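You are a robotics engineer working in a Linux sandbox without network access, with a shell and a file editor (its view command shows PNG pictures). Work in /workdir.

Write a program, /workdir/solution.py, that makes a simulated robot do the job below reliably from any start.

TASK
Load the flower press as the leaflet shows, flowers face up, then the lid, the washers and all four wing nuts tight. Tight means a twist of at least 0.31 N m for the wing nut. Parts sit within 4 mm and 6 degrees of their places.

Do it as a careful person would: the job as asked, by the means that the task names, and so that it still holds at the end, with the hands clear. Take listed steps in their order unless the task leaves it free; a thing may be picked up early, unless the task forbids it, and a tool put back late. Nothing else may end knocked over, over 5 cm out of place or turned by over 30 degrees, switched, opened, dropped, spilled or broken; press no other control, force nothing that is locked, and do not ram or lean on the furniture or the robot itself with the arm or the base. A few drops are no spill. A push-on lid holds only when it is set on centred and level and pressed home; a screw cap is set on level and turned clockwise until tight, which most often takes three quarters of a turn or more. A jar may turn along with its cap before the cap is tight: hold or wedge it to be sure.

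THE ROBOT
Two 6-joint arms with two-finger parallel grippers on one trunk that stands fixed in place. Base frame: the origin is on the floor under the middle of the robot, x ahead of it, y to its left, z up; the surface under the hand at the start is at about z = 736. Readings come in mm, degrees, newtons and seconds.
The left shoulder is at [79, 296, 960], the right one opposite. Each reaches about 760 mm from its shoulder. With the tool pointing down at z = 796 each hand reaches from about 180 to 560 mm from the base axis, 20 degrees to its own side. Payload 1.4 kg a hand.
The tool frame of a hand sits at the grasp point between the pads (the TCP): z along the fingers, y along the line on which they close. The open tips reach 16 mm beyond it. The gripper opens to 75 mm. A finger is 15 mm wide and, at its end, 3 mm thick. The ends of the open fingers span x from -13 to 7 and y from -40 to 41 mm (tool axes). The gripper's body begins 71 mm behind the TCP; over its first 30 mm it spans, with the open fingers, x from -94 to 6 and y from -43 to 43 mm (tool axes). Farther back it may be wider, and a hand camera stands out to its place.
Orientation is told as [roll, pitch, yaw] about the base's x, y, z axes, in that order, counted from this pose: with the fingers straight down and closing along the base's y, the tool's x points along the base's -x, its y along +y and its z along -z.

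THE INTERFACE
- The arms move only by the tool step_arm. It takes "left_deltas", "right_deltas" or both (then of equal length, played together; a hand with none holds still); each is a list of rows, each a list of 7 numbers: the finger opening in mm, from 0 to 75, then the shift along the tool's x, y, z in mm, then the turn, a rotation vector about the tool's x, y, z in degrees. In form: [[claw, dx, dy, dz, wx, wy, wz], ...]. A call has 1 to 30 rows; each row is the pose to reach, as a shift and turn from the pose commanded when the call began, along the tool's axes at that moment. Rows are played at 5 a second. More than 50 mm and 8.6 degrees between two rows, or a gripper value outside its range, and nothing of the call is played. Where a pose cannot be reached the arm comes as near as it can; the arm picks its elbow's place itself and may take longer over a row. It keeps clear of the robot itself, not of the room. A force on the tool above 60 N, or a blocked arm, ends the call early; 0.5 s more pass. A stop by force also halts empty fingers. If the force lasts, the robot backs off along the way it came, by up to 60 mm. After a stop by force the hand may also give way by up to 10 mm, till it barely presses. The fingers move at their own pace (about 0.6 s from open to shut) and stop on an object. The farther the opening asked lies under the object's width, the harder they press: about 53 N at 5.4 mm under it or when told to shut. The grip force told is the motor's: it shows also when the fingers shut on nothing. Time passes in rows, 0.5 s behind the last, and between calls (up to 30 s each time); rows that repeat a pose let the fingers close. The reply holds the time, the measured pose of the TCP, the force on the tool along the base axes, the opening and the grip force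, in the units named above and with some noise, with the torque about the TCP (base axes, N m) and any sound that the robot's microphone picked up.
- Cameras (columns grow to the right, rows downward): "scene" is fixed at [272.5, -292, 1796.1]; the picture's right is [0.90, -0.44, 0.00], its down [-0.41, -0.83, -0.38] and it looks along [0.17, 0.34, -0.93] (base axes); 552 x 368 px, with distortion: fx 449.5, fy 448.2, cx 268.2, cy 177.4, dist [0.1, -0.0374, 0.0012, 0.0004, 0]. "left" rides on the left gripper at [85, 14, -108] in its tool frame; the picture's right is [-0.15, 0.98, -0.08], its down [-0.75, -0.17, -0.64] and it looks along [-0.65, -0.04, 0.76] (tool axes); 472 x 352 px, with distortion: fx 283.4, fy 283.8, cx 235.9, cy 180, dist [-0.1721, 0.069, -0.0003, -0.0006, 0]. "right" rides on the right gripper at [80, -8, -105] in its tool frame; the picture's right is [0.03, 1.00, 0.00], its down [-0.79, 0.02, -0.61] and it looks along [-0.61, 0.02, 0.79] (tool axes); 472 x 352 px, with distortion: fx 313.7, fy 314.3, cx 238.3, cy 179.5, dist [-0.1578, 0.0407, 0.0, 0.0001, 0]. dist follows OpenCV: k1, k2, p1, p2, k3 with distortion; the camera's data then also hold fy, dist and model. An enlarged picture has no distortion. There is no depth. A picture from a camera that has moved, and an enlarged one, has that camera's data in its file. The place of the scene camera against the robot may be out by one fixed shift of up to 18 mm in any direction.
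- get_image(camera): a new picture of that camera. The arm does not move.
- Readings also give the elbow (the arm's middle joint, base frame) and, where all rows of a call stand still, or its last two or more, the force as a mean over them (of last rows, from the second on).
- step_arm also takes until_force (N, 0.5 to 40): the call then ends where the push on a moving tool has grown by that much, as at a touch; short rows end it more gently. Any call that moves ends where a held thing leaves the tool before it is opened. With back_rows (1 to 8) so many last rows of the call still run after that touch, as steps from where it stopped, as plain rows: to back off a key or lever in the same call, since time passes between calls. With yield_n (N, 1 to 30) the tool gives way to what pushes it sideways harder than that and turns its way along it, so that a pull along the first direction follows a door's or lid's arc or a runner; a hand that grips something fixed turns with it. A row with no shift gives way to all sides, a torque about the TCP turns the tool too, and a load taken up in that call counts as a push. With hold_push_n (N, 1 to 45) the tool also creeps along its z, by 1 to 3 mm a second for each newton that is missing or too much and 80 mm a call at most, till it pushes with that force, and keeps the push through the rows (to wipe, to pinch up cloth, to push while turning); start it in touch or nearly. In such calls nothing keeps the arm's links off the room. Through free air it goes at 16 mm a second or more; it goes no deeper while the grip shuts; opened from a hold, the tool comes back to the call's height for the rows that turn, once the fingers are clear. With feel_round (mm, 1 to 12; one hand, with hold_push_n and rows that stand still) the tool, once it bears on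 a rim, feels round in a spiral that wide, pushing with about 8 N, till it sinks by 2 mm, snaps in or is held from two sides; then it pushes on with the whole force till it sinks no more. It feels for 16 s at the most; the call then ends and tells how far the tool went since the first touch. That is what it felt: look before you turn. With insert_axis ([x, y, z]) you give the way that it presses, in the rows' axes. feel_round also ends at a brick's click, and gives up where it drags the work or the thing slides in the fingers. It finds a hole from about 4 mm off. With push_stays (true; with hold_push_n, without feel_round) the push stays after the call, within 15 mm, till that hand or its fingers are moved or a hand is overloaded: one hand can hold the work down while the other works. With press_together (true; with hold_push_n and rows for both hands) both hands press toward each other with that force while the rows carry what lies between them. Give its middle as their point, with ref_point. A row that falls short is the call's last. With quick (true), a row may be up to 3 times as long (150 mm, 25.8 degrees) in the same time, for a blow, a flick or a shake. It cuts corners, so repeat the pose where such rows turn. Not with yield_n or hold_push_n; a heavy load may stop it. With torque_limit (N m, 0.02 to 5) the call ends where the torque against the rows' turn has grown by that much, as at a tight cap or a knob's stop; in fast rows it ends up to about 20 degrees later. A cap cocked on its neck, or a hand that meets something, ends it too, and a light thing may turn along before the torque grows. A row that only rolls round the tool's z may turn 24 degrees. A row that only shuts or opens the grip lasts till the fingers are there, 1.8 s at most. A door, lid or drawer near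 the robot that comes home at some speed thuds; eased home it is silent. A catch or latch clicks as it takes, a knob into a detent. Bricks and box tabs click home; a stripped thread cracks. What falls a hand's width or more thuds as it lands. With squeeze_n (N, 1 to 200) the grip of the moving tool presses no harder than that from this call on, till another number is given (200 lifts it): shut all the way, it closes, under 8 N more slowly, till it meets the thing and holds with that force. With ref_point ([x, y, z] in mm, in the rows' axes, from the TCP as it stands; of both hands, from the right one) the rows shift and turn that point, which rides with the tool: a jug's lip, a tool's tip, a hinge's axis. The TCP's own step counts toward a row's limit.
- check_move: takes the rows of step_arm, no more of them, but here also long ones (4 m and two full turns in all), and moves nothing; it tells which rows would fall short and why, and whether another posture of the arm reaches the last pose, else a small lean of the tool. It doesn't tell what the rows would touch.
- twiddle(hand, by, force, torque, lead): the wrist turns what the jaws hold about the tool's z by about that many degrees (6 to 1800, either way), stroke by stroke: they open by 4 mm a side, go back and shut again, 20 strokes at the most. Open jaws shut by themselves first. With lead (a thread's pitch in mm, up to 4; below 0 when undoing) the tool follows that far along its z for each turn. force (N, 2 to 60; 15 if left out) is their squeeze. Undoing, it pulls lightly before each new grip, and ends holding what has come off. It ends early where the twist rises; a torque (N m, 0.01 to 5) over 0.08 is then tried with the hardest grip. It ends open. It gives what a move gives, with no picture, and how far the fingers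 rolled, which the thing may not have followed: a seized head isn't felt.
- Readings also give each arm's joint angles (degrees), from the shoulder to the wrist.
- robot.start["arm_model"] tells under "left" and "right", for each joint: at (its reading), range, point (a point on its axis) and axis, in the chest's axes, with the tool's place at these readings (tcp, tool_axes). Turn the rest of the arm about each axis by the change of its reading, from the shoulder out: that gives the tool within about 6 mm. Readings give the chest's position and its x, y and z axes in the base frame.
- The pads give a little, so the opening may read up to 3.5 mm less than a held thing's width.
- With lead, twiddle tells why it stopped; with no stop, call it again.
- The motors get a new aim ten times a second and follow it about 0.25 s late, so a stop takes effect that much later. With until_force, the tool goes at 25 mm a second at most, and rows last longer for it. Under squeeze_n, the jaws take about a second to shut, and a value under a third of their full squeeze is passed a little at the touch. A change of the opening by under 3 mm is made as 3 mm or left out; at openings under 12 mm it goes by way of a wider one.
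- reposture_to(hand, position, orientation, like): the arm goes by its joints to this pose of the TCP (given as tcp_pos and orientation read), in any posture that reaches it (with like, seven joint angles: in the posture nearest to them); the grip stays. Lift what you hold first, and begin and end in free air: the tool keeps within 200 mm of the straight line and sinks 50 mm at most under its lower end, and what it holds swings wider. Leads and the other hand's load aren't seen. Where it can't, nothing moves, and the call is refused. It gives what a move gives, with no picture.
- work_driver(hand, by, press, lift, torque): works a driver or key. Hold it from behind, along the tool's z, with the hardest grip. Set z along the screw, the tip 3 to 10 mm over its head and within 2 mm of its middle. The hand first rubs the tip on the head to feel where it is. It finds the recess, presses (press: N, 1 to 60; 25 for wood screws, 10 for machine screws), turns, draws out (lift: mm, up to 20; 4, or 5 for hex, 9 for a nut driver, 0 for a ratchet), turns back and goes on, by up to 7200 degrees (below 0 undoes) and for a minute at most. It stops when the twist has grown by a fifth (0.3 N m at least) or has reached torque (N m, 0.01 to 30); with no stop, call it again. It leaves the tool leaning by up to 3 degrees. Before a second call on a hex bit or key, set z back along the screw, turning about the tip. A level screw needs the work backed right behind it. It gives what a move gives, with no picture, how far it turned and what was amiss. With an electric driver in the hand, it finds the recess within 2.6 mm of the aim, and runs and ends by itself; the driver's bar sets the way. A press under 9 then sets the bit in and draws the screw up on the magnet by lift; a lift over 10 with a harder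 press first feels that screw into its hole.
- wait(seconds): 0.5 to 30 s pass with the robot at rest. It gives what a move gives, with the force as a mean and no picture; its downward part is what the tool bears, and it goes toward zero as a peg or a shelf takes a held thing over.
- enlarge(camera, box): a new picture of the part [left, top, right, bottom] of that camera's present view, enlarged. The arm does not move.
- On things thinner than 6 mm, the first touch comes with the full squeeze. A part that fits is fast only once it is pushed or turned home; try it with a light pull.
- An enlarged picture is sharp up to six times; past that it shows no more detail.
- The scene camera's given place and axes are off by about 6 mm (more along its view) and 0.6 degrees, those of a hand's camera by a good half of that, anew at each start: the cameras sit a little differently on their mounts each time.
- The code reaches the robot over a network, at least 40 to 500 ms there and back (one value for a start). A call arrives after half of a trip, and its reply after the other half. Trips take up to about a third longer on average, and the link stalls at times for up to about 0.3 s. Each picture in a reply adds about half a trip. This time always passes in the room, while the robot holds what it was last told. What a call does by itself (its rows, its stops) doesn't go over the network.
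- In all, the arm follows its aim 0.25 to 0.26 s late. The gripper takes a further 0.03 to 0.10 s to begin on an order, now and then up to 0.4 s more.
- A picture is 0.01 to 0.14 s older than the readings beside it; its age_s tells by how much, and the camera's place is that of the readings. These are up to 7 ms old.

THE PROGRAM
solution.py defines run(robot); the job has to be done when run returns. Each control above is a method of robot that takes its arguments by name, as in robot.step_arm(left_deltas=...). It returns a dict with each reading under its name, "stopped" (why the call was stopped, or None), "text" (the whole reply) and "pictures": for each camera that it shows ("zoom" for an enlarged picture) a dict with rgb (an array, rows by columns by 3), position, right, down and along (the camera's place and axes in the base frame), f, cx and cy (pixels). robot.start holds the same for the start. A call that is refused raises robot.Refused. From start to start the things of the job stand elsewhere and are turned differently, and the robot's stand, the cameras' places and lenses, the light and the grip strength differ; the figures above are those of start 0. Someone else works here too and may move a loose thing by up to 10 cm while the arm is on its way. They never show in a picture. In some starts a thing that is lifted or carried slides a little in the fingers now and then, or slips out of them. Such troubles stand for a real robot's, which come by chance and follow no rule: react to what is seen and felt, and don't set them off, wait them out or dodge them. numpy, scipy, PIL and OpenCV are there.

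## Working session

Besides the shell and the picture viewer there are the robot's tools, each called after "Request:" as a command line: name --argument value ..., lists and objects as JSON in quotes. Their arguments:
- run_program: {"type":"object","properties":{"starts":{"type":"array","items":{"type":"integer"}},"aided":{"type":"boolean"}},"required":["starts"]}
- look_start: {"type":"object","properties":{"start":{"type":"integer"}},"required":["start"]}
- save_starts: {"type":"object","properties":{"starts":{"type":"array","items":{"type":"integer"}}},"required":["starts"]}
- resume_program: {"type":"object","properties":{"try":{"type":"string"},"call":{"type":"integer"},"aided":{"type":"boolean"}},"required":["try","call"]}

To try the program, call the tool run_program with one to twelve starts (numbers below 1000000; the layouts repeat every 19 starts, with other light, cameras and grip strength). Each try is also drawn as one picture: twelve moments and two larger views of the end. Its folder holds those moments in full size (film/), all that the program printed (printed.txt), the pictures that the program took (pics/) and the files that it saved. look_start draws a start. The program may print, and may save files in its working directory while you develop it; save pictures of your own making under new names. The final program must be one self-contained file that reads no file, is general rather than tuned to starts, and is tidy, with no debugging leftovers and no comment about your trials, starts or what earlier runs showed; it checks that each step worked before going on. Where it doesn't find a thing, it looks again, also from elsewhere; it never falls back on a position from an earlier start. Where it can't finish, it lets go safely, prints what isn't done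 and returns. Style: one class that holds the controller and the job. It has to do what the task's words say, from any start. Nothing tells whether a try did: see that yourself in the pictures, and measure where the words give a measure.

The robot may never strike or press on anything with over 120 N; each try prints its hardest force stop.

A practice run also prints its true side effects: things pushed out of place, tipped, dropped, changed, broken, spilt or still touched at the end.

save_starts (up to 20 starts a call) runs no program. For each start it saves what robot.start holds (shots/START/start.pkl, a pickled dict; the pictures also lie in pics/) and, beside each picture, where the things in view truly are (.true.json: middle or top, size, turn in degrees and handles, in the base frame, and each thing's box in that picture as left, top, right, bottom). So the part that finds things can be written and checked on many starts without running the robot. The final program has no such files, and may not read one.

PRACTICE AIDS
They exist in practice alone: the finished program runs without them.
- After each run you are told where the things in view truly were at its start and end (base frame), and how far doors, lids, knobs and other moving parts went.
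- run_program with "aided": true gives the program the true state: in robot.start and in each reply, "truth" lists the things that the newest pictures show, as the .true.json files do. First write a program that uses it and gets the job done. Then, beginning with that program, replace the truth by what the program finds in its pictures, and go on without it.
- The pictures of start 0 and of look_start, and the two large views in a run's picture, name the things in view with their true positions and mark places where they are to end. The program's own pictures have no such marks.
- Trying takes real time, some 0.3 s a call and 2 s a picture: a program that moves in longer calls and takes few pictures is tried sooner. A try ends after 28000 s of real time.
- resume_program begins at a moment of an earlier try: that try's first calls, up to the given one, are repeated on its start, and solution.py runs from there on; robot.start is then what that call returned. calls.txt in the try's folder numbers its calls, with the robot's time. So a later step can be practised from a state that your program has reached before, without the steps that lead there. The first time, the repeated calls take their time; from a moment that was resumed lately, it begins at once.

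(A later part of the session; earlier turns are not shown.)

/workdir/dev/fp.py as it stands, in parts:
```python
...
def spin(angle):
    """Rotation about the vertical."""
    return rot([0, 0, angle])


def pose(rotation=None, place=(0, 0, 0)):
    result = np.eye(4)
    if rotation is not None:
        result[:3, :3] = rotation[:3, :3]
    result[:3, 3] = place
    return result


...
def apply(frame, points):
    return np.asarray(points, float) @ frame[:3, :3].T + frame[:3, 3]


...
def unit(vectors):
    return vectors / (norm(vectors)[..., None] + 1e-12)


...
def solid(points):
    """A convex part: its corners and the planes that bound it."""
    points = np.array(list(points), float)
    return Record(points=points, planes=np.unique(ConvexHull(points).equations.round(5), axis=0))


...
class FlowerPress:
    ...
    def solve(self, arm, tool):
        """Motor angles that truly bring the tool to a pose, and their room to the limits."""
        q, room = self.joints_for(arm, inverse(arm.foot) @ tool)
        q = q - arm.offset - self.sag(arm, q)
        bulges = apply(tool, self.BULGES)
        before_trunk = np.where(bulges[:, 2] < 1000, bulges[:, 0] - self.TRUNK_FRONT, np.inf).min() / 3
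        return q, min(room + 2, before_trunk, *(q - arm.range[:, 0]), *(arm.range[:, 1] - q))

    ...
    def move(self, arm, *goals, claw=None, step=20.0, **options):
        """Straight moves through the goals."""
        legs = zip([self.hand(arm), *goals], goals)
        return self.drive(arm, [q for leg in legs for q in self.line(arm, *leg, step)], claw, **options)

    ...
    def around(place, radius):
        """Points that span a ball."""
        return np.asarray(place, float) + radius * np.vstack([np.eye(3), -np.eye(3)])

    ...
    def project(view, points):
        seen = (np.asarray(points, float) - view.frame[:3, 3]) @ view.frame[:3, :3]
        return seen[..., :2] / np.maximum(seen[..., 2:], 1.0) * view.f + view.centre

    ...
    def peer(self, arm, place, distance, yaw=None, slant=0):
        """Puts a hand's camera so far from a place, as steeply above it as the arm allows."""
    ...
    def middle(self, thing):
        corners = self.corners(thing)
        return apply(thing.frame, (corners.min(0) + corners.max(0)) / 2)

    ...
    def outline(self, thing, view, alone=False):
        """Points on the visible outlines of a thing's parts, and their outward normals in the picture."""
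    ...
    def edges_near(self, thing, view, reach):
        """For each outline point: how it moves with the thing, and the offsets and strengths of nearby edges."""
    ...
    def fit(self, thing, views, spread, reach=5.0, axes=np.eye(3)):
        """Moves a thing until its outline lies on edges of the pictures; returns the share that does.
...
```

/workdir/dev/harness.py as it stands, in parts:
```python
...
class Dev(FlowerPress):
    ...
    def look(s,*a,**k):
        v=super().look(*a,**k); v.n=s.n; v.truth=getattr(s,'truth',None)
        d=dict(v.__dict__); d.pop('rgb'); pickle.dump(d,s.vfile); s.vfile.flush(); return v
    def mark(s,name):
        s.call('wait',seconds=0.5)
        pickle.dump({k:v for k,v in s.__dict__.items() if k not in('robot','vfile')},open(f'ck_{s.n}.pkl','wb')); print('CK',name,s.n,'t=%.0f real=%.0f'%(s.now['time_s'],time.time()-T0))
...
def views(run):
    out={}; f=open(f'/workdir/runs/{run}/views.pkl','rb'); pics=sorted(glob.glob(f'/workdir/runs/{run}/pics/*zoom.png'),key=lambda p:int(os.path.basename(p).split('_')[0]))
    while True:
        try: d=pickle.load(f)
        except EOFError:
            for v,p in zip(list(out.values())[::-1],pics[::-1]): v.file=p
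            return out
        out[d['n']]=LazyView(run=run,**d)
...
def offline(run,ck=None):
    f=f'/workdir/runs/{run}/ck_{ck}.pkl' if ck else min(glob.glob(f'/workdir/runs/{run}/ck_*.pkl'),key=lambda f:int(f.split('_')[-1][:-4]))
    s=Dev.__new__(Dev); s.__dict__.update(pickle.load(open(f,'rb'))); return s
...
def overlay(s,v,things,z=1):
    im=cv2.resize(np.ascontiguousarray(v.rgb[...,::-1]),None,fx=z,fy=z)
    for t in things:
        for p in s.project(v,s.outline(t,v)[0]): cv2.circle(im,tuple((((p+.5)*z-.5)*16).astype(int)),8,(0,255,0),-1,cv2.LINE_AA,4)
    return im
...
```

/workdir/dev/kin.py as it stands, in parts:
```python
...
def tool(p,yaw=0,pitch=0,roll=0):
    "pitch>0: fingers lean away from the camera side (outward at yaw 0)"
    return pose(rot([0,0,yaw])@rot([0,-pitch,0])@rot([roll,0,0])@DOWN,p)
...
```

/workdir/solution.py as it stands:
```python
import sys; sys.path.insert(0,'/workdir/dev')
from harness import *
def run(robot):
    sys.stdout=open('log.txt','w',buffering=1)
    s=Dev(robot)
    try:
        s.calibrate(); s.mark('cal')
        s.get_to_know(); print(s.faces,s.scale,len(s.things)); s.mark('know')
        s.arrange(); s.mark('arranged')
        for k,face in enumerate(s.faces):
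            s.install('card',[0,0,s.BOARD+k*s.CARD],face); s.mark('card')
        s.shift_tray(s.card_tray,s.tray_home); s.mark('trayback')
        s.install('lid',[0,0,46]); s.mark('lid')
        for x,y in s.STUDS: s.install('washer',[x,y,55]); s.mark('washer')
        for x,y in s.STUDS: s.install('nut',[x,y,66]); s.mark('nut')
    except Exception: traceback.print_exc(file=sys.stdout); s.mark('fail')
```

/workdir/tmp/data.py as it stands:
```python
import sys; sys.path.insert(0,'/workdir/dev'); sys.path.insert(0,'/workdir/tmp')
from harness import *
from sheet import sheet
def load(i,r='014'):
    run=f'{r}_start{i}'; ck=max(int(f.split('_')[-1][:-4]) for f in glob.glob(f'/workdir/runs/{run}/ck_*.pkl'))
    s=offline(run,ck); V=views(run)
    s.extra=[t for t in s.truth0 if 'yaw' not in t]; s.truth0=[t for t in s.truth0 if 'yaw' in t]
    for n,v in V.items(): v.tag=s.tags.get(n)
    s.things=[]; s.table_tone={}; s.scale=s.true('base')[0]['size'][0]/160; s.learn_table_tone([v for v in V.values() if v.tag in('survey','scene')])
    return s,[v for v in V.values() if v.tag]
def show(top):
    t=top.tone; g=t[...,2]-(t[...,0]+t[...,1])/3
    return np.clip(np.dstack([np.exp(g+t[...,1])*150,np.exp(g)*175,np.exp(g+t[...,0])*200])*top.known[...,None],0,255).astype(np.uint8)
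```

View /workdir/tmp/s.png

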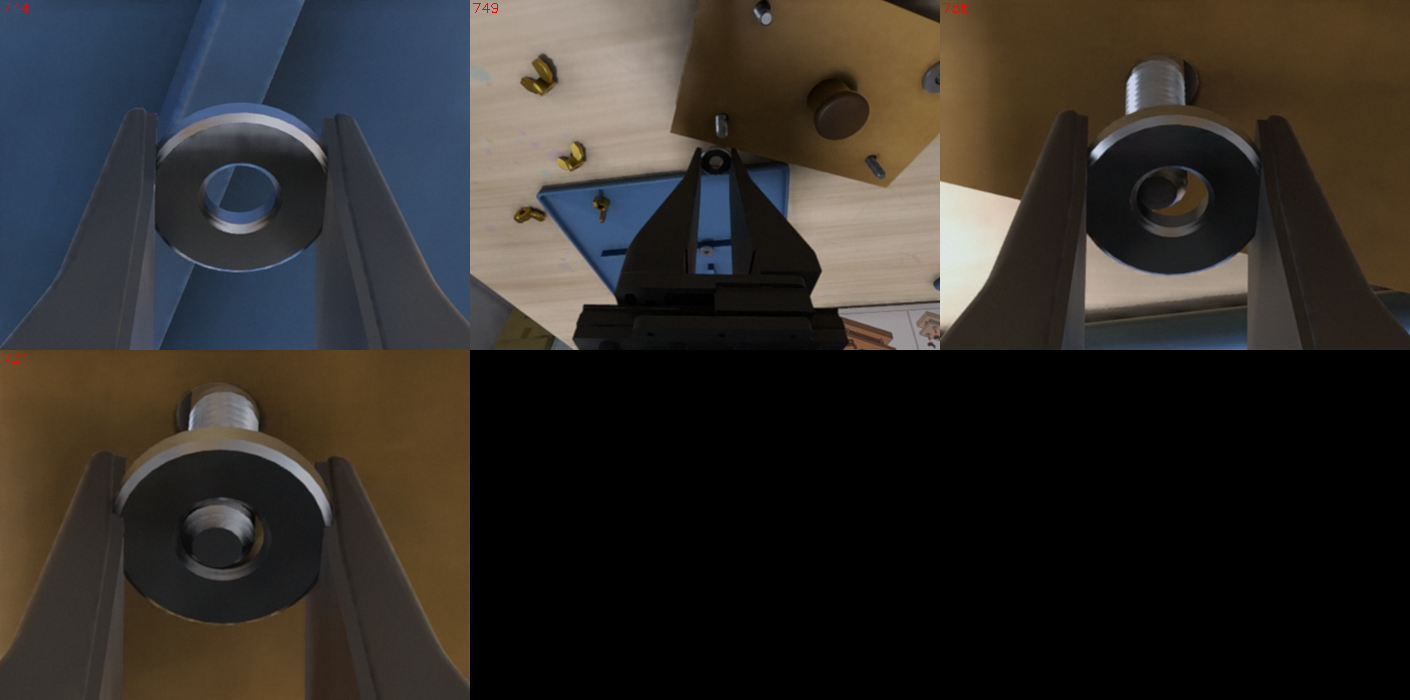

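```bash
cd /workdir && cat > tmp/w3.py <<'E'
import sys; sys.path.insert(0,'dev')
from harness import *
V=views('018_start8'); s=offline('018_start8',786)
print(s.right.range.T)
for n in V:
    if 795<n<835:
        v=V[n]; print(n,v.angles,v.tool[:3,3],[(t['centre'],t['yaw'],t['tilt']) for t in v.truth if 'press' in t['name']])
E
python3 tmp/w3.py; sed -n '/CK lid/,$p' runs/018_start6/log.txt | grep -v "^   spot\|^   held\|^   press" | cut -c1-150 | head -50
```

```text
[[-148.  -88.    2.  -88.    2. -118.]
 [ 173.  118.  175.   88.  178.  118.]]
796 [15.22 63.4  56.29 23.32 98.7  18.16] [ 649.44 -161.73  794.  ] [([348.0, -6.0, 780.0], -129.0, 0), ([655.0, -147.0, 774.0], -156.0, 2)]
798 [15.22 62.28 54.49 27.62 98.7  18.16] [ 645.11 -162.87  808.52] [([348.0, -6.0, 780.0], -129.0, 0), ([650.0, -148.0, 789.0], -156.0, 3)]
800 [ 40.1    7.34 131.12   6.02  95.55  19.12] [346.2  -77.01 856.6 ] [([348.0, -6.0, 780.0], -129.0, 0), ([350.0, -66.0, 839.0], -130.0, 2)]
801 [ 40.1    7.34 131.12   6.02  95.55  19.12] [346.2  -77.01 856.6 ] [([348.0, -6.0, 780.0], -129.0, 0), ([350.0, -66.0, 839.0], -130.0, 2)]
802 [ 40.1    7.34 131.12   6.02  95.55  19.12] [346.2  -77.01 856.6 ] [([348.0, -6.0, 780.0], -129.0, 0), ([350.0, -66.0, 839.0], -130.0, 2)]
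804 [ 40.1    7.87 131.3    4.44  95.55  18.94] [349.24 -74.6  855.23] [([348.0, -6.0, 780.0], -129.0, 0), ([353.0, -64.0, 838.0], -129.0, 1)]
805 [ 40.1    7.87 131.3    4.44  95.55  18.94] [349.24 -74.6  855.23] [([348.0, -6.0, 780.0], -129.0, 0), ([353.0, -64.0, 838.0], -129.0, 1)]
806 [ 40.1    7.87 131.3    4.44  95.55  18.94] [349.24 -74.6  855.23] [([348.0, -6.0, 780.0], -129.0, 0), ([353.0, -64.0, 838.0], -129.0, 1)]
826 [ 47.99  15.41 122.93   7.7  101.16  25.67] [342.87 -24.07 848.78] [([353.0, 12.0, 780.0], -119.0, 0), ([346.0, -15.0, 832.0], -131.0, 4)]
834 [ 49.    12.55 123.41   3.58 103.58  24.67] [354.05 -11.6  874.06] [([363.0, 19.0, 780.0], -120.0, 0), ([358.0, -4.0, 828.0], -132.0, 15)]
CK lid 594 t=893 real=895
grasp washer [ 482.52 -137.94  757.2 ] ('right', (0, 0, -3), 285, 0, 0, 0, 32, 3.0)
  seized 15.4 [ 0.1   0.54  0.43 -0.06 -0.24  0.17]
   bring 73.3 True [ 0.33  0.    0.75  0.04 -0.16 -0.23] 650
   bring 69.8 True [-0.15 -0.52 -0.69 -0.11 -0.04  0.13] 652
   bring 65.3 False [ 0.36  0.24 -2.33 -0.14 -0.02  0.13] 655
  gate 2.6 [-0.4   0.08 15.24  0.45 -0.35 -0.05] [ 0.1  -0.8   2.4   0.05 -0.01  0.02]
   bring 74.8 True [ 0.28 -0.02  0.67 -0.08 -0.15 -0.07] 657
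   bring 73.3 True [-0.16  0.08  0.02  0.04 -0.08 -0.46] 662
   bring 69.8 False [ 1.06  1.88  1.76  0.13 -0.15 -0.32] 665
   bring 65.3 False [ 0.61  1.25 -2.4  -0.4   0.23 -0.32] 668
  gate 2.7 [-1.4  -1.87 15.34  0.56 -0.61  0.35] [0.9  2.1  2.8  0.01 0.03 0.03]
   bring 74.8 True [ 0.38 -0.84 -0.51 -0.35 -0.13 -0.08] 670
   bring 73.3 True [ 0.    0.34 -0.54  0.07  0.04 -0.32] 675
   bring 69.8 False [ 0.99  1.79  1.6   0.09  0.01 -0.33] 678
   bring 65.3 False [ 0.47  0.73  0.84 -0.57  0.39 -0.34] 681
  gate -0.6 [-0.86  1.47 12.11  0.17 -0.8   0.42] [-0.6   0.   -1.    0.    0.01 -0.03]
   bring 56.6 True [ 0.52  0.28 -0.57 -0.08  0.02  0.03] 683
   support 0.85
  sits True [-0.88 -0.28 -0.47 -0.28 -0.41  0.09]
CK washer 689 t=1042 real=1069
grasp washer [ 484.01 -246.97  757.21] ('right', (0, 0, -3), 91, 0, 0, 0, 32, 3.0)
  seized 15.9 [-0.    0.24 -0.2   0.23  0.1   0.56]
   bring 73.3 True [ 0.05 -0.31  0.32  0.08 -0.33 -0.68] 709
   bring 69.8 True [-0.27  0.21 -0.54  0.42 -0.46  0.49] 711
   bring 65.3 True [-0.04  0.24  0.49  0.19 -0.22  0.49] 713
  gate -0.4 [-0.18 -0.16 12.25 -0.15  0.43 -0.48] [-0.8  -0.2   0.1   0.05  0.04  0.02]
   bring 56.6 True [ 0.47 -0.19 -0.78  0.17 -0.14  0.08] 715
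   support 0.86
  sits True [-0.06 -1.14 -0.45  0.87  4.81 -0.26]
CK washer 721 t=1092 real=1136
grasp washer [ 484.08 -194.63  757.12] ('right', (0, 0, -3), 284, 0, 0, 0, 32, 3.1)
  seized 16.5 [-0.24  0.3   0.    0.51  0.34 -0.37]
   bring 73.3 True [ 0.2  -0.08  0.27 -0.08 -0.19  0.9 ] 756
   bring 69.8 True [ 0.57 -0.09  0.18 -0.2  -0.03  0.33] 759
   bring 65.3 False [-1.22 -1.55 -2.09 -0.66  0.51  0.52] 762
  gate 2.0 [ 1.99 -0.19 14.71  0.17 -0.89 -0.48] [-1.1  -1.1   1.   -0.02  0.03 -0.06]
   bring 56.6 False [ -1.57  -1.67 -10.78  -0.87   0.47   0.08] 767
   support 0.39
  sits False [ 0.55  2.16 -0.19  0.1   0.41 -0.12]
grasp washer [ 490.27 -301.37  757.02] ('right', (0, 0, -3), 271, 0, 0, 0, 32, 3.0)
  seized 16.5 [ 0.3   0.25  0.02 -0.31  0.05 -0.18]
   bring 73.3 True [-0.27  0.02  0.09  0.01 -0.02  0.37] 805
   bring 69.8 True [-0.12  0.71  0.29  0.05  0.07 -0.03] 807
   bring 65.3 False [-1.35  0.77 -3.01 -0.54  1.02 -0.05] 810
  gate 3.0 [ 0.16 -1.57 15.65 -0.99 -1.14  0.08] [-2.8  -1.9   0.4   0.05 -0.04  0.02]
   bring 74.8 True [ 0.15 -0.29 -1.17 -0.23  0.32 -0.02] 814
   bring 73.3 True [ 0.08 -0.39 -0.28 -0.29 -0.13  0.03] 818
   bring 69.8 True [-0.12  0.68 -0.33 -0.2   0.04  0.05] 819
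   bring 65.3 False [-1.6  -0.15 -3.54 -0.61  0.35  0.11] 822
```

```bash
cd /workdir && sed -n '/CK card 477/,$p' runs/018_start2/log.txt | grep -v "^   bring" | cut -c1-190 | head -70
```

```text
CK card 477 t=783 real=678
grasp card [520.68 254.94 752.86] ('left', (0, 0, 0), 269, -13, 5, 0, 68, 6.9)
   spot card 0.82 0.94 [516.02 249.13 753.75] 88 0
  seized 50.8 [-0.49 -0.04 -0.14 -0.4  -0.41 -0.23]
   held 0.95 1 [ 0.06 -0.03 -0.01 -0.17  0.13  0.07] 50.8
   held 0.94 1 [-0.26  0.09  0.13  0.05 -0.3  -0.08] 50.8
   press 0.88 [ 0.64 -0.19  0.32  0.24 -0.19 -0.09] 1.0869938496546183
   held 0.93 1 [-0.07 -0.05  0.39 -0.02  0.65  0.05] 50.8
  gate 2.4 [-0.86 -1.99 37.96 -0.24  0.03  0.03] [-2.    1.9   0.8  -0.03 -0.02  0.  ]
  [511 step_arm] ['stopped in row 12 (left hand): the held thing left the tool; the commanded pose is now the measured one']
   held 0.59 9 [ 6.81 -0.1   0.68 -1.61 -1.37  0.49] 19.2
   press 0.92 [-4.53 -6.41  0.67  1.97  0.85  0.36] 0.328705495907343
   held 0.62 9 [-0.39 -0.02  0.49 -0.63 -1.34  0.45] 18.8
   press 0.92 [-0.53 -1.34  0.7   1.5  -0.02  0.3 ] 0.40281726496164083
   held 0.62 9 [ 1.16 -0.42  0.19 -0.05 -1.74  0.32] 17.2
   press 0.93 [-0.24 -1.81  0.    1.6  -0.71  0.28] 0.022560260799082243
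   held 0.62 9 [-0.13  0.32  0.62 -0.19 -0.9   0.11] 17.0
   press 0.93 [-0.16 -0.37  0.94  0.9  -0.22  0.02] 0.2552332152333747
   held 0.61 9 [-0.92 -1.48 -0.36 -1.07 -9.61 -0.18] 17.0
   press 0.93 [ 0.5  -1.84 -0.04  9.11 -3.18 -0.58] -0.03254465641259685
   held 0.76 9 [ -4.24  -1.41   7.63  -4.69 -12.88  -0.24] 15.0
   press 0.93 [ 2.69 -4.67  7.86 13.64 -1.38 -0.35] -0.39342684187693067
   held 0.88 9 [  6.56   0.83 -10.57   3.34  -0.94  -2.98] 4.2
   press 0.95 [  0.24  -3.63 -11.59  -0.44  -1.89  -0.56] -0.08704675655951633
   held 0.72 1 [-1.94 -0.13 -2.15 -0.18  1.54 -0.66] 4.0
   press 0.94 [ 2.02  1.77 -1.95 -1.26  1.06 -0.31] -0.7924008201351853
   held 0.92 1 [ 2.36  1.02 -8.61 -0.78 -2.51  0.13] 4.0
  gate 32.9 [ 4.93 -1.13 38.67 -0.4  -0.4  -0.5 ] [ 0.6  -2.1   7.1  -0.06  0.13  0.04]
   held 0.76 1 [-0.39  0.8  -2.08  1.37  2.44 -0.64] 4.0
   press 0.94 [-0.68  2.26 -1.71 -2.75  0.2  -0.8 ] -0.8029758187460629
   held 0.82 1 [ 2.66 -0.06 -2.32  0.4   0.32 -0.07] 4.0
   press 0.94 [-1.15 -2.2  -3.1  -0.46 -0.16 -0.25] -0.7734481686582058
   held 0.87 1 [ 0.58 -0.09 -2.35 -0.06 -0.85 -0.21] 4.0
   press 0.91 [ 0.07 -0.09 -2.76  0.8  -0.25 -0.21] -1.1597840627941878
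   held 0.90 1 [ 0.24 -0.94 -1.14 -0.54 -1.22 -0.15] 4.0
   press 0.94 [ 0.32 -0.36 -1.51  1.34 -0.05 -0.1 ] -1.4454777567024166
   held 0.89 1 [-0.86 -0.19 -0.05 -1.31 -1.63 -0.61] 4.0
   press 0.94 [ 0.79  2.11  0.47  2.08  0.57 -0.27] -1.278929235201531
   held 0.88 1 [-0.51  0.05 -0.27 -0.76 -0.45 -0.49] 4.0
   press 0.95 [ 0.43  0.51  0.44  0.78  0.61 -0.12] -0.829320683279775
   held 0.88 1 [-0.72  0.19 -0.01 -0.69 -0.94 -0.69] 4.0
   press 0.95 [ 0.49  0.64  0.31  1.19  0.43 -0.31] -0.8777429663606426
   held 0.87 1 [ 0.24 -0.99 -0.5   0.13  0.56 -1.11] 4.0
   press 0.94 [ 2.59 -2.87 -0.43 -0.5   0.66  0.14] -0.5213115477545216
   held 0.91 1 [-0.48 -0.89 -2.63  1.22 -0.88 -1.34] 4.0
  gate 29.1 [ 0.1  -9.24 33.36 -2.63 -0.84  0.9 ] [-1.4   1.8   6.9  -0.13 -0.01  0.04]
   held 0.88 1 [-1.21  1.2   1.16  0.53 -0.86 -1.42] 4.0
   press 0.94 [ 5.13 -5.91  1.66  0.58 -0.13 -0.07] -0.6805398683458179
   held 0.64 9 [-7.68  0.26  4.17 -4.48  5.56 -6.26] 4.0
   spot base 0.31 0.94 [358.67 -24.12 775.68] 75 0
   press 0.93 [10.06 -4.24  6.17 -2.49  8.82  2.42] -0.0779298441013907
   held 0.79 9 [-4.71  3.4   0.03  0.9  11.31 -8.91] 4.0
   spot base 0.39 0.88 [379.73 -50.36 775.72] 81 0
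   held 0.58 9 [-4.76 -1.1  -0.23  1.84 15.25 -1.21] 4.0
   spot base 0.24 0.74 [382.15 -52.07 775.07] 82 0
   press 0.69 [  4.17   1.38  -6.71 -13.73   6.09   4.88] -1.125975826651711
   held 0.69 9 [-3.53  0.19  0.27 -0.59 12.2   3.04] 4.0
   spot base 0.24 0.83 [387.02 -54.13 776.71] 82 0
   press 0.80 [ 3.45  1.47 -1.95 -8.79  6.52  6.31] 1.4741937370196183
   held 0.71 9 [ 7.93 -3.04 -1.94  1.31  9.78  0.62] 4.0
   spot base 0.14 0.40 [387.31 -38.35 775.65] 156 0
   spot base 0.13 0.47 [376.72 -45.19 775.61] 111 0
   spot base 0.13 0.44 [382.99 -48.2  775.43] 75 0
  [867 step_arm] ["left hand out of reach, approached as far as the arm can: row 15 (row 15: the arm would meet the robot's body; short by 9.0 mm and 2.0 degrees)"]
Traceback (most recent call last):
  File "solution.py", line 11, in run
    s.install('card',[0,0,s.BOARD+k*s.CARD],face); s.mark('card')
    ~~~~~~~~~^^^^^^^^^^^^^^^^^^^^^^^^^^^^^^^^^^^^
  File "/workdir/dev/fp.py", line 1553, in install
    self.lower_onto_studs(arm, part)
```

```bash
cd /workdir && cat tmp/shape.py; cat dev/ed.py; cat build.py; nproc
```

```text
from data import *
from scipy.optimize import least_squares
ang=np.radians(np.arange(0,360,15))
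def P_(x,y,*pr): return np.array([(x+r*np.cos(a),y+r*np.sin(a),z) for r,z in pr for a in ang])
def B_(l,w,a,b): return np.array(list(product((-l/2,l/2),(-w/2,w/2),(a,b))))
Q=[(1,1),(-1,-1),(1,-1),(-1,1)]
M=dict(
 base=(dict(w=96,h=18,tl=159,tw=95,z0=0,sx=52,sy=29,r=3,rt=1.8,hc=2,dx=65.5,dr=4,dh=47),lambda p:[B_(160,p.w,p.z0,p.h),B_(p.tl,p.tw,p.h,p.h+.02)]+[P_(a*p.sx,b*p.sy,(p.r,p.h),(p.r,74-p.hc),(p.rt,74)) for a,b in Q]+[P_(a*p.dx,0,(p.dr,p.h),(p.dr,p.dh-1.5),(p.dr-1.5,p.dh)) for a in(-1,1)]),
 lid=(dict(w=96,h=10,kr=11,kh=27,cr=13,sx=52,sy=29,r=3.5),lambda p:[B_(160,p.w,0,p.h),B_(160,p.w,p.h,p.h+.02),P_(0,0,(p.kr,p.h),(p.kr,p.kh)),P_(0,0,(p.kr,p.kh),(p.cr,p.kh+2),(p.cr,32),(p.cr-2,34))]+[P_(a*p.sx,b*p.sy,(p.r,p.h+.02),(p.r,p.h+.04)) for a,b in Q]),
 washer=(dict(r=3.7),lambda p:[P_(0,0,(9,0),(9,3)),P_(0,0,(p.r,3),(p.r,3.02))]),
 card=(dict(w=50),lambda p:[B_(120,p.w,0,4),B_(120,p.w,4,4.02)]),
 nut=(dict(r0=7.5,r1=6,h=9,b=3.8,t=1.75,az=2.5,br=12,bz=4,cz=10.5,dr=15.5,dz=17,er=10,fz=9),lambda p:[np.array([(sd*r,y,z) for r,z in[(5.5,p.az),(p.br,p.bz),(16,p.cz),(p.dr,p.dz),(p.er,18),(5.5,p.fz)] for y in(-p.t,p.t)]) for sd in(-1,1)]+[P_(0,0,(p.r0,0),(p.r1,p.h)),P_(0,0,(p.b,p.h),(p.b,p.h+.02))]))
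def refine(kind,items):
    par,fn=M[kind]; names=list(par); x0=np.array(list(par.values()),float); x=x0.copy()
    for it in range(3):
        H=np.eye(len(x))/4; g=(x0-x)/4; sups=[]; E=[]
        for s,v,t in items:
            t.parts=[solid(p) for p in fn(Record(**dict(zip(names,x))))]; sup=s.fit(t,[v],[3,3,3,2,2,3],2); sups.append(sup)
            if sup<.6: continue
            pts,nr=s.outline(t,v); sl,off,st,px=s.edges_near(t,v,1.); w=st*np.exp(-.5*(off/.6)**2); k=w.argmax(1); ok=w.max(1)>.02; o=off[np.arange(len(k)),k]
            obs=s.project(v,pts)+nr*(o/px)[:,None]
            def dist(x,pix):
                D=[]
                for p in fn(Record(**dict(zip(names,x)))):
                    e=ConvexHull(s.project(v,apply(t.frame,p*t.scale))).equations; D.append((pix@e[:,:2].T+e[:,2]).max(1))
                return np.array(D)
            own=np.abs(dist(x,s.project(v,pts))).argmin(0); f=lambda x:dist(x,obs)[own,np.arange(len(own))]*px
            r=f(x); J=np.array([(f(x+d)-f(x-d))/.02 for d in np.eye(len(x))*.01]).T; W=ok/(1+(r/.2)**2)/.2**2*min(1,100/len(r))
            A=sl[:,:6]; N=np.linalg.inv(A.T*W@A+np.eye(6)/25); JA=J.T*W@A
            H+=J.T*W@J-JA@N@JA.T; g-=J.T@(W*r)-JA@N@(A.T@(W*r)); E.append(np.median(np.abs(r[ok])))
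        x+=np.linalg.solve(H,g)
    print(kind,len(items),'sup %.2f err %.3f'%(np.mean(sups),np.mean(E)),' '.join('%s=%.2f(%.2f)'%a for a in zip(names,x,np.sqrt(np.diag(np.linalg.inv(H))))))
if __name__=='__main__':
  I={k:[] for k in M}
  for i in range(10):
    s,V=load(i)
    for v in [v for v in V if isinstance(v.tag,dict) and 'tray' not in v.tag['name']]:
        t=from_truth(s,v.tag); f=t.frame; st=[f]
        if t.kind=='nut' and v.tag['tilt']>20:
            st=[]
            for y in range(0,360,12):
                F=pose(spin(y)@rot([v.tag['tilt'],0,0])); P=apply(F,s.corners(t)); st.append(shifted(F,f[:3,3]-[*P.mean(0)[:2],P[:,2].min()]))
        t.frame=s.scan(t,[v],st,15)[0][1]; s.fit(t,[v],[4,4,1,2,2,5],3); I[t.kind].append((s,v,t))
  for k in M: refine(k,I[k])
import os; os.chdir('/workdir')
def sub(f,a,b):
    import glob
    f=glob.glob(f'src/{f}*.py')[0] if not f.endswith('.py') else f
    t=open(f).read(); assert a in t,(f,a); open(f,'w').write(t.replace(a,b))
def method(f,name,text):
    "replace method by text"
    import glob,re
    f=glob.glob(f'src/{f}*.py')[0]; t=open(f).read()
    m=re.search(r'(    @\w+\n)*    def %s\('%name,t); e=re.search(r'\n\n    (def|@|# --)',t[m.end():])
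    open(f,'w').write(t[:m.start()]+(text.strip('\n')+'\n\n' if text else '')+(t[m.end()+e.start()+2:] if e else ''))
import glob,sys
parts=[open(f).read().rstrip('\n')+'\n' for f in sorted(glob.glob('/workdir/src/*.py'))]
text='\n'.join(parts)
open('/workdir/dev/fp.py','w').write(text)
if len(sys.argv)>1: open('/workdir/solution.py','w').write(text)
2
```

```bash
cd /workdir && cat > tmp/w4.py <<'E'
import sys; sys.path.insert(0,'dev')
from harness import *
V=views('018_start0'); s=offline('018_start0',182)
ns=[n for n in V if 160<n<182]; print(ns)
ims=[]
for n in (ns[-2],):
    v=V[n]; print(s.fit(s.press,[v],[3,3,3,2,2,3],3)); ims.append(overlay(s,v,[s.press],3)[:1050,:1410])
cv2.imwrite('tmp/s.png',np.vstack(ims))
E
python3 tmp/w4.py
```

```text
[161, 163, 166, 168, 170, 172, 175, 177, 179, 181]
0.9090739256191317
```

View /workdir/tmp/s.png

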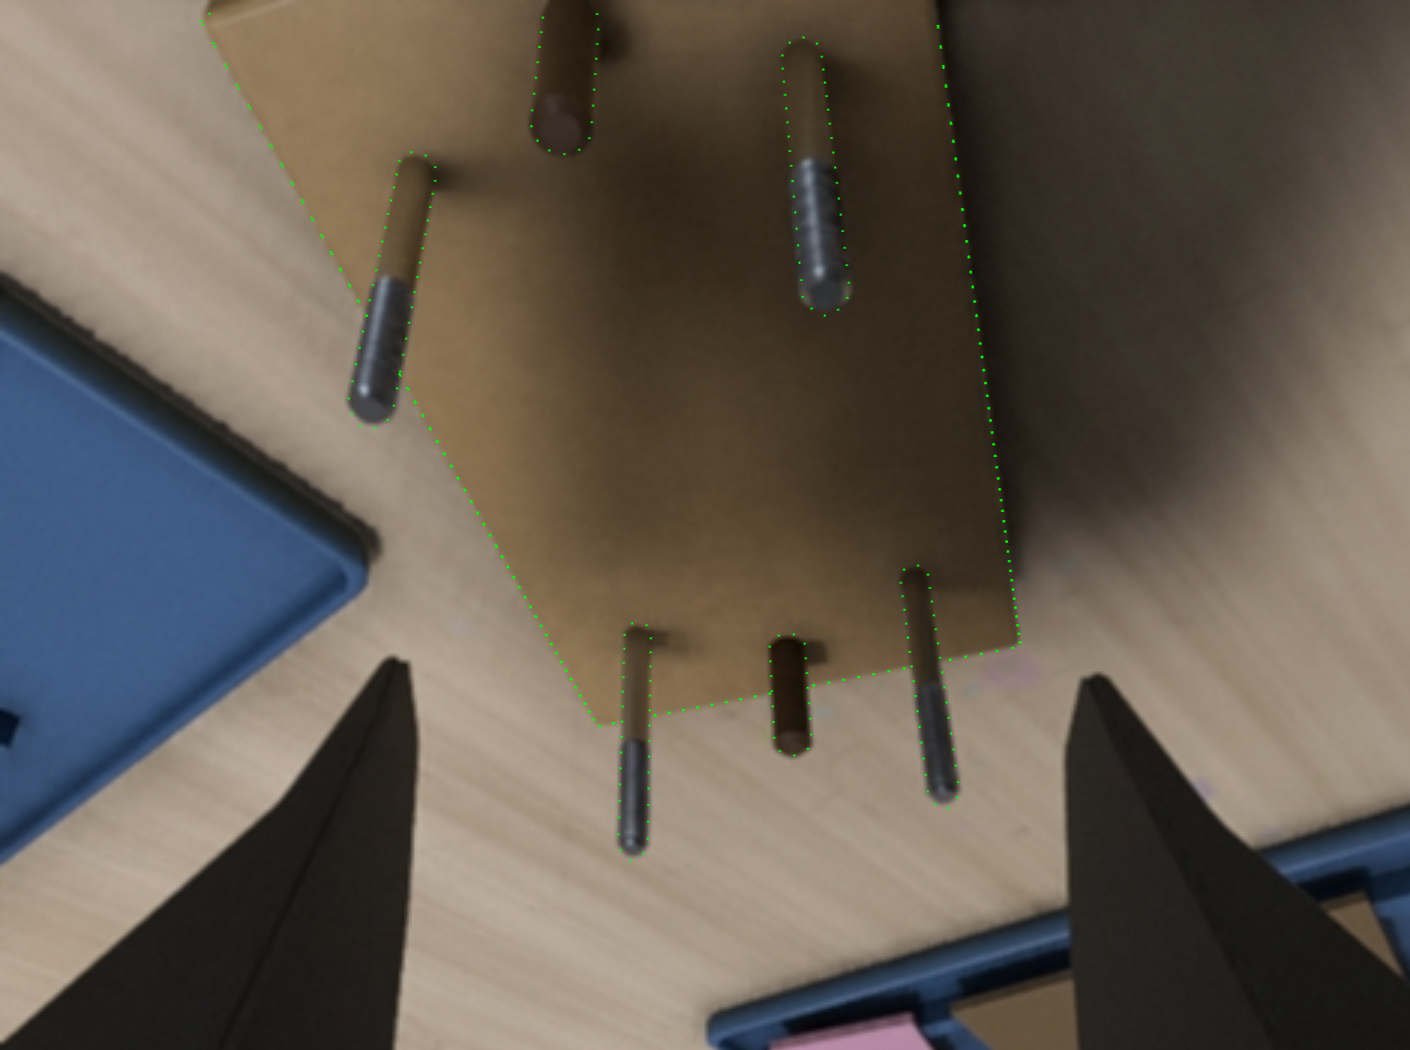

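```bash
cd /workdir
cat > solution.py <<'E'
import sys; sys.path.insert(0,'/workdir/dev')
from harness import *
def run(robot):
    sys.stdout=open('log.txt','w',buffering=1)
    s=Dev(robot,resume='018_start0/ck_610.pkl')
    try:
        for arm in s.arms:
            for yaw,slant in ((90,0),(0,30),(0,54),(45,48),(135,48),(0,66)):
                if not s.peer(arm,s.middle(s.press),200,yaw,slant): continue
                v=s.look(arm); print(s.n,arm.name,yaw,slant,s.fit(s.press,[v],[3,3,0,0,0,2],6))
                for x,y in s.STUDS: s.look(arm,s.around(apply(s.press.frame,[x*1.15,y*1.15,50]),38))
        s.mark('end')
    except Exception: traceback.print_exc(file=sys.stdout); s.mark('fail')
E
```

```text
(no output)
```

Request:
resume_program --try "018_start0" --call 610 --aided true

```text
start 0: the program ran to its end; ended at 840 s after 1 calls; force stops 0; side effects: none; picture: runs/019_start0/film.png
truly, at the start (base frame, mm): flower press base middle [547.0, 99.0, 772.0], turned 51.0 degrees; spacer card middle [609.0, 291.0, 751.0], turned -102.0 degrees; daisy blotter middle [679.0, 271.0, 751.0], turned 69.0 degrees; spacer card middle [457.0, 327.0, 751.0], turned 71.0 degrees; pansy blotter middle [636.0, 433.0, 751.0], turned -86.0 degrees; spacer card middle [560.0, 447.0, 751.0], turned 87.0 degrees; fern blotter middle [717.0, 417.0, 751.0], turned 83.0 degrees; spacer card middle [535.0, 310.0, 751.0], turned -102.0 degrees; flower press lid middle [602.0, -122.0, 767.0], turned -94.0 degrees; thick washer middle [534.0, -56.0, 752.0], turned -92.0 degrees; thick washer middle [532.0, -107.0, 752.0], turned 79.0 degrees; thick washer middle [529.0, -166.0, 752.0], turned -96.0 degrees; thick washer middle [525.0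, -224.0, 752.0], turned -68.0 degrees; wing nut middle [404.0, -6.0, 742.0], turned 14.0 degrees; wing nut middle [448.0, -288.0, 742.0], turned 86.0 degrees; wing nut middle [386.0, -202.0, 741.0], turned -60.0 degrees
truly, at the end (base frame, mm): flower press base middle [343.0, -2.0, 772.0], turned 62.0 degrees; spacer card middle [344.0, -2.0, 780.0], turned 62.0 degrees; daisy blotter middle [343.0, -3.0, 761.0], turned -117.0 degrees; spacer card middle [344.0, -2.0, 757.0], turned -117.0 degrees; pansy blotter middle [343.0, -1.0, 769.0], turned -117.0 degrees; spacer card middle [345.0, -2.0, 773.0], turned -117.0 degrees; spacer card middle [343.0, -2.0, 765.0], turned 63.0 degrees; flower press lid middle [343.0, -2.0, 799.0], turned -117.0 degrees; thick washer middle [534.0, -56.0, 752.0], turned -92.0 degrees; thick washer middle [532.0, -107.0, 752.0], turned 79.0 degrees; thick washer middle [529.0, -166.0, 752.0], turned -96.0 degrees; thick washer middle [525.0, -224.0, 752.0], turned -68.0 degrees; wing nut middle [316.0, -188.0, 742.0], turned -61.0 degrees; wing nut middle [448.0, -288.0, 742.0], turned 86.0 degrees; wing nut middle [386.0, -202.0, 741.0], turned -60.0 degrees; wing nut middle [442.0, -198.0, 749.0], turned 169.0 degrees
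```

```bash
cd /workdir; ls runs | tail -3; cat runs/019*/log.txt
```

```text
018_start6
018_start8
019_start0
CK end 611 t=840 real=793
```

```bash
cd /workdir && sed -i 's/s.press),200,yaw/s.press),245,yaw/' solution.py
```

```text
(no output)
```

Request:
resume_program --try "018_start0" --call 610 --aided true

```text
start 0: the program ran to its end; ended at 883 s after 63 calls; force stops 0; side effects: none; picture: runs/020_start0/film.png
truly, at the start (base frame, mm): flower press base middle [547.0, 99.0, 772.0], turned 51.0 degrees; spacer card middle [609.0, 291.0, 751.0], turned -102.0 degrees; daisy blotter middle [679.0, 271.0, 751.0], turned 69.0 degrees; spacer card middle [457.0, 327.0, 751.0], turned 71.0 degrees; pansy blotter middle [636.0, 433.0, 751.0], turned -86.0 degrees; spacer card middle [560.0, 447.0, 751.0], turned 87.0 degrees; fern blotter middle [717.0, 417.0, 751.0], turned 83.0 degrees; spacer card middle [535.0, 310.0, 751.0], turned -102.0 degrees; flower press lid middle [602.0, -122.0, 767.0], turned -94.0 degrees; thick washer middle [534.0, -56.0, 752.0], turned -92.0 degrees; thick washer middle [532.0, -107.0, 752.0], turned 79.0 degrees; thick washer middle [529.0, -166.0, 752.0], turned -96.0 degrees; thick washer middle [525.0, -224.0, 752.0], turned -68.0 degrees; wing nut middle [404.0, -6.0, 742.0], turned 14.0 degrees; wing nut middle [448.0, -288.0, 742.0], turned 86.0 degrees; wing nut middle [386.0, -202.0, 741.0], turned -60.0 degrees
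truly, at the end (base frame, mm): flower press base middle [343.0, -2.0, 772.0], turned 62.0 degrees; flower press lid middle [343.0, -2.0, 799.0], turned -117.0 degrees; thick washer middle [534.0, -56.0, 752.0], turned -92.0 degrees; thick washer middle [532.0, -107.0, 752.0], turned 79.0 degrees; thick washer middle [529.0, -166.0, 752.0], turned -96.0 degrees; thick washer middle [525.0, -224.0, 752.0], turned -68.0 degrees; wing nut middle [316.0, -188.0, 742.0], turned -61.0 degrees; wing nut middle [448.0, -288.0, 742.0], turned 86.0 degrees; wing nut middle [386.0, -202.0, 741.0], turned -60.0 degrees; wing nut middle [442.0, -198.0, 749.0], turned 169.0 degrees; wing nut tray middle [542.0, -139.0, 743.0], turned -92.0 degrees; blotter tray middle [581.0, 368.0, 742.0], turned -104.0 degrees
```

```bash
cd /workdir; cat runs/020*/log.txt
```

```text
613 left 90 0 0.9160283679624541
619 left 0 30 0.871187763510192
625 left 0 54 0.8380187651460719
631 left 45 48 0.8426772020033546
637 left 135 48 0.8224278618076674
644 right 90 0 0.9060975059290473
650 right 0 30 0.8697088631259129
656 right 0 54 0.8742285820158556
662 right 45 48 0.8920347483786429
668 right 135 48 0.8908956164833343
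CK end 673 t=883 real=47
```

```bash
cd /workdir && cat > tmp/w4.py <<'E'
import sys; sys.path.insert(0,'dev')
from harness import *
V=views('020_start0'); s=offline('020_start0')
ims=[]
for n0,ks in ((656,(1,2)),(668,(2,3))):
    vs=[V[n0+k] for k in range(1,5)]
    s.fit(s.press,[V[n0]],[3,3,3,2,2,3],6);print(s.fit(s.press,vs,[3,3,3,2,2,3],2))
    ims.append(np.hstack([cv2.resize(overlay(s,V[n0+k],[s.press],2),(740,552),interpolation=cv2.INTER_AREA) for k in ks]))
cv2.imwrite('tmp/s.png',np.vstack(ims))
E
python3 tmp/w4.py
```

```text
0.8637764940584973
0.8697053157296539
```

View /workdir/tmp/s.png

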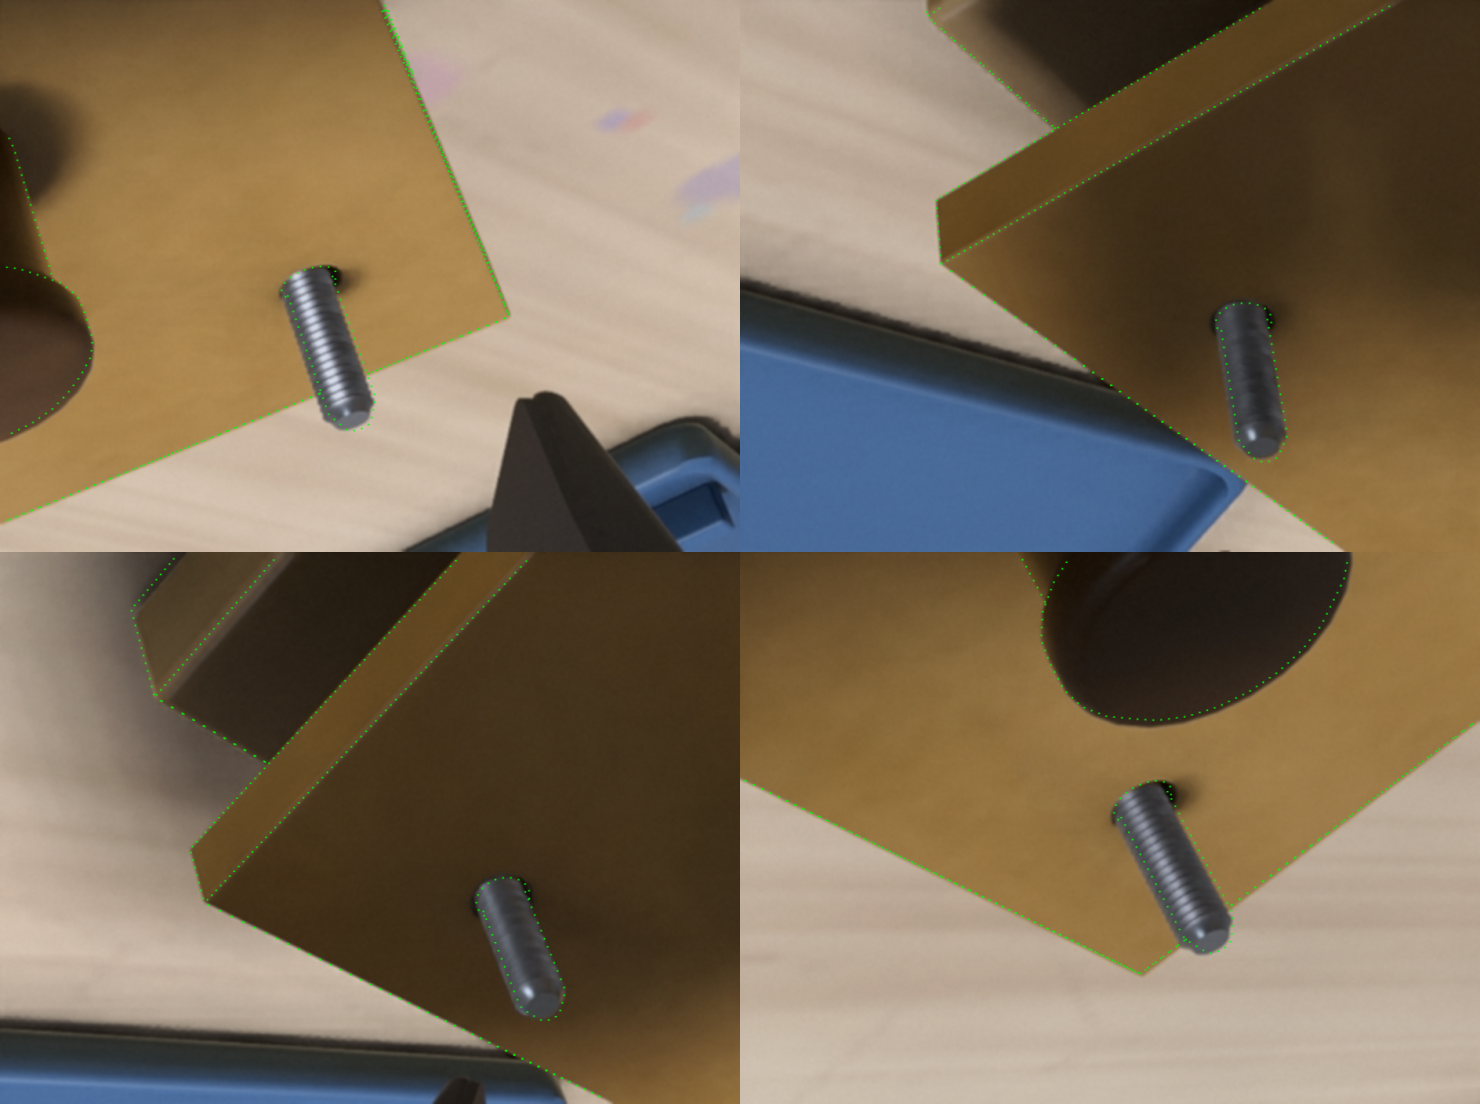

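```bash
cd /workdir && cat > tmp/shape2.py <<'E'
import sys; sys.path.insert(0,'/workdir/dev')
from harness import *
ang=np.radians(np.arange(0,360,15))
def P_(x,y,*pr): return np.array([(x+r*np.cos(a),y+r*np.sin(a),z) for r,z in pr for a in ang])
def B_(l,w,a,b): return np.array(list(product((-l/2,l/2),(-w/2,w/2),(a,b))))
Q=[(1,1),(-1,-1),(1,-1),(-1,1)]
def refine(par,fn,items,its=4,reach=(2,1.2,.8,.6,.6,.6)):
    names=list(par); x0=np.array(list(par.values()),float); x=x0.copy()
    for it in range(its):
        H=np.eye(len(x))/4; g=(x0-x)/4; sups=[]; E=[]; R=reach[it]
        for s,vs,t,fr in items:
            t.frame=fr[0]; t.parts=[solid(p) for p in fn(Record(**dict(zip(names,x))))]; sup=s.fit(t,vs,[3,3,3,2,2,3],2); sups.append(sup); fr[0]=t.frame
            if sup<.6: continue
            Js,As,Ws,rs=[],[],[],[]
            for v in vs:
                pts,nr=s.outline(t,v)
                if len(pts)<10: continue
                sl,off,st,px=s.edges_near(t,v,R); w=st*np.exp(-.5*(off/(.6*R))**2); k=w.argmax(1); ok=w.max(1)>.02; o=off[np.arange(len(k)),k]
                obs=s.project(v,pts)+nr*(o/px)[:,None]
                def dist(x,pix):
                    D=[]
                    for p in fn(Record(**dict(zip(names,x)))):
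                        h=s.project(v,apply(t.frame,p*t.scale)); h=h[cv2.convexHull(h.astype(np.float32),returnPoints=False).ravel()]
                        n=unit(np.roll(h,-1,0)-h)@[[0,-1],[1,0]]; D.append((pix@n.T-(n*h).sum(1)).max(1))
                    return np.array(D)
                own=np.abs(dist(x,s.project(v,pts))).argmin(0); f=lambda x:dist(x,obs)[own,np.arange(len(own))]*px
                r=f(x); Js.append(np.array([(f(x+d)-f(x-d))/.02 for d in np.eye(len(x))*.01]).T); Ws.append(ok/(1+(r/(.3*R))**2)/.2**2*min(1,100/len(r))); As.append(sl[:,:6]); rs.append(r); E.append(np.median(np.abs(r[ok])))
            J,A,W,r=np.vstack(Js),np.vstack(As),np.concatenate(Ws),np.concatenate(rs)
            N=np.linalg.inv(A.T*W@A+np.eye(6)/25); JA=J.T*W@A
            H+=J.T*W@J-JA@N@JA.T; g-=J.T@(W*r)-JA@N@(A.T@(W*r))
        x+=np.linalg.solve(H,g)
        if it>=its-2: print(len(items),'sup %.2f err %.3f'%(np.mean(sups),np.mean(E)),' '.join('%s=%.2f(%.2f)'%a for a in zip(names,x,np.sqrt(np.diag(np.linalg.inv(H))))))
if __name__=='__main__':
    V=views('020_start0'); s=offline('020_start0'); items=[]
    for n0 in (613,619,625,631,637,644,650,656,662,668):
        s.fit(s.press,[V[n0]],[3,3,3,2,2,3],6); items.append((s,[V[n0+k] for k in range(1,5)],s.press,[s.press.frame]))
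    def fn(p):
        L=pose(spin(p.yaw),[p.x,p.y,p.z])
        lid=[B_(160,p.w,0,p.h),B_(160,p.w,p.h,p.h+.02),P_(0,0,(p.kr,p.h),(p.kr,p.kh)),P_(0,0,(p.kr,p.kh),(p.cr,p.k1),(p.cr,p.k2),(p.ct,p.k3))]+[P_(a*p.sx,b*p.sy,(p.hr,p.h+.02),(p.hr,p.h+.04)) for a,b in Q]
        return [apply(L,q) for q in lid]+[B_(p.bl,p.bw,p.b0,p.bh)]+[P_(a*p.sx,b*p.sy,(p.r,p.bh),(p.r,74-p.hc),(p.rt,74)) for a,b in Q]+[P_(a*p.sx,b*p.sy,(p.rt,74),(p.rt,74.02)) for a,b in Q]
    refine(dict(yaw=0,x=0,y=0,z=46.5,w=96,h=9,kr=11,kh=27,cr=13,k1=29,k2=32,ct=11,k3=34,sx=52,sy=29,hr=3.7,bl=160,bw=96,b0=0,bh=18.5,r=3,hc=1.5,rt=1.8),fn,items,5)
E
time python3 tmp/shape2.py
```

```text
10 sup 0.95 err 0.071 yaw=0.20(0.01) x=-0.30(0.02) y=0.49(0.02) z=47.28(0.04) w=95.99(0.02) h=8.70(0.03) kr=10.98(0.03) kh=26.56(0.09) cr=12.88(0.04) k1=28.47(0.10) k2=32.63(0.11) ct=12.39(0.14) k3=33.37(0.12) sx=52.11(0.01) sy=29.04(0.01) hr=3.55(0.02) bl=159.13(0.08) bw=95.43(0.08) b0=2.33(0.11) bh=19.24(0.09) r=2.99(0.01) hc=1.69(0.09) rt=2.00(0.02)
10 sup 0.95 err 0.070 yaw=0.20(0.01) x=-0.30(0.02) y=0.49(0.02) z=47.28(0.04) w=95.99(0.02) h=8.70(0.03) kr=10.98(0.03) kh=26.50(0.09) cr=12.89(0.04) k1=28.53(0.11) k2=32.59(0.13) ct=12.41(0.13) k3=33.36(0.12) sx=52.11(0.01) sy=29.04(0.01) hr=3.56(0.02) bl=159.15(0.08) bw=95.44(0.08) b0=2.34(0.12) bh=19.20(0.09) r=2.99(0.01) hc=1.69(0.09) rt=2.00(0.02)
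real	0m45.310s
user	0m57.447s
sys	0m1.581s
```

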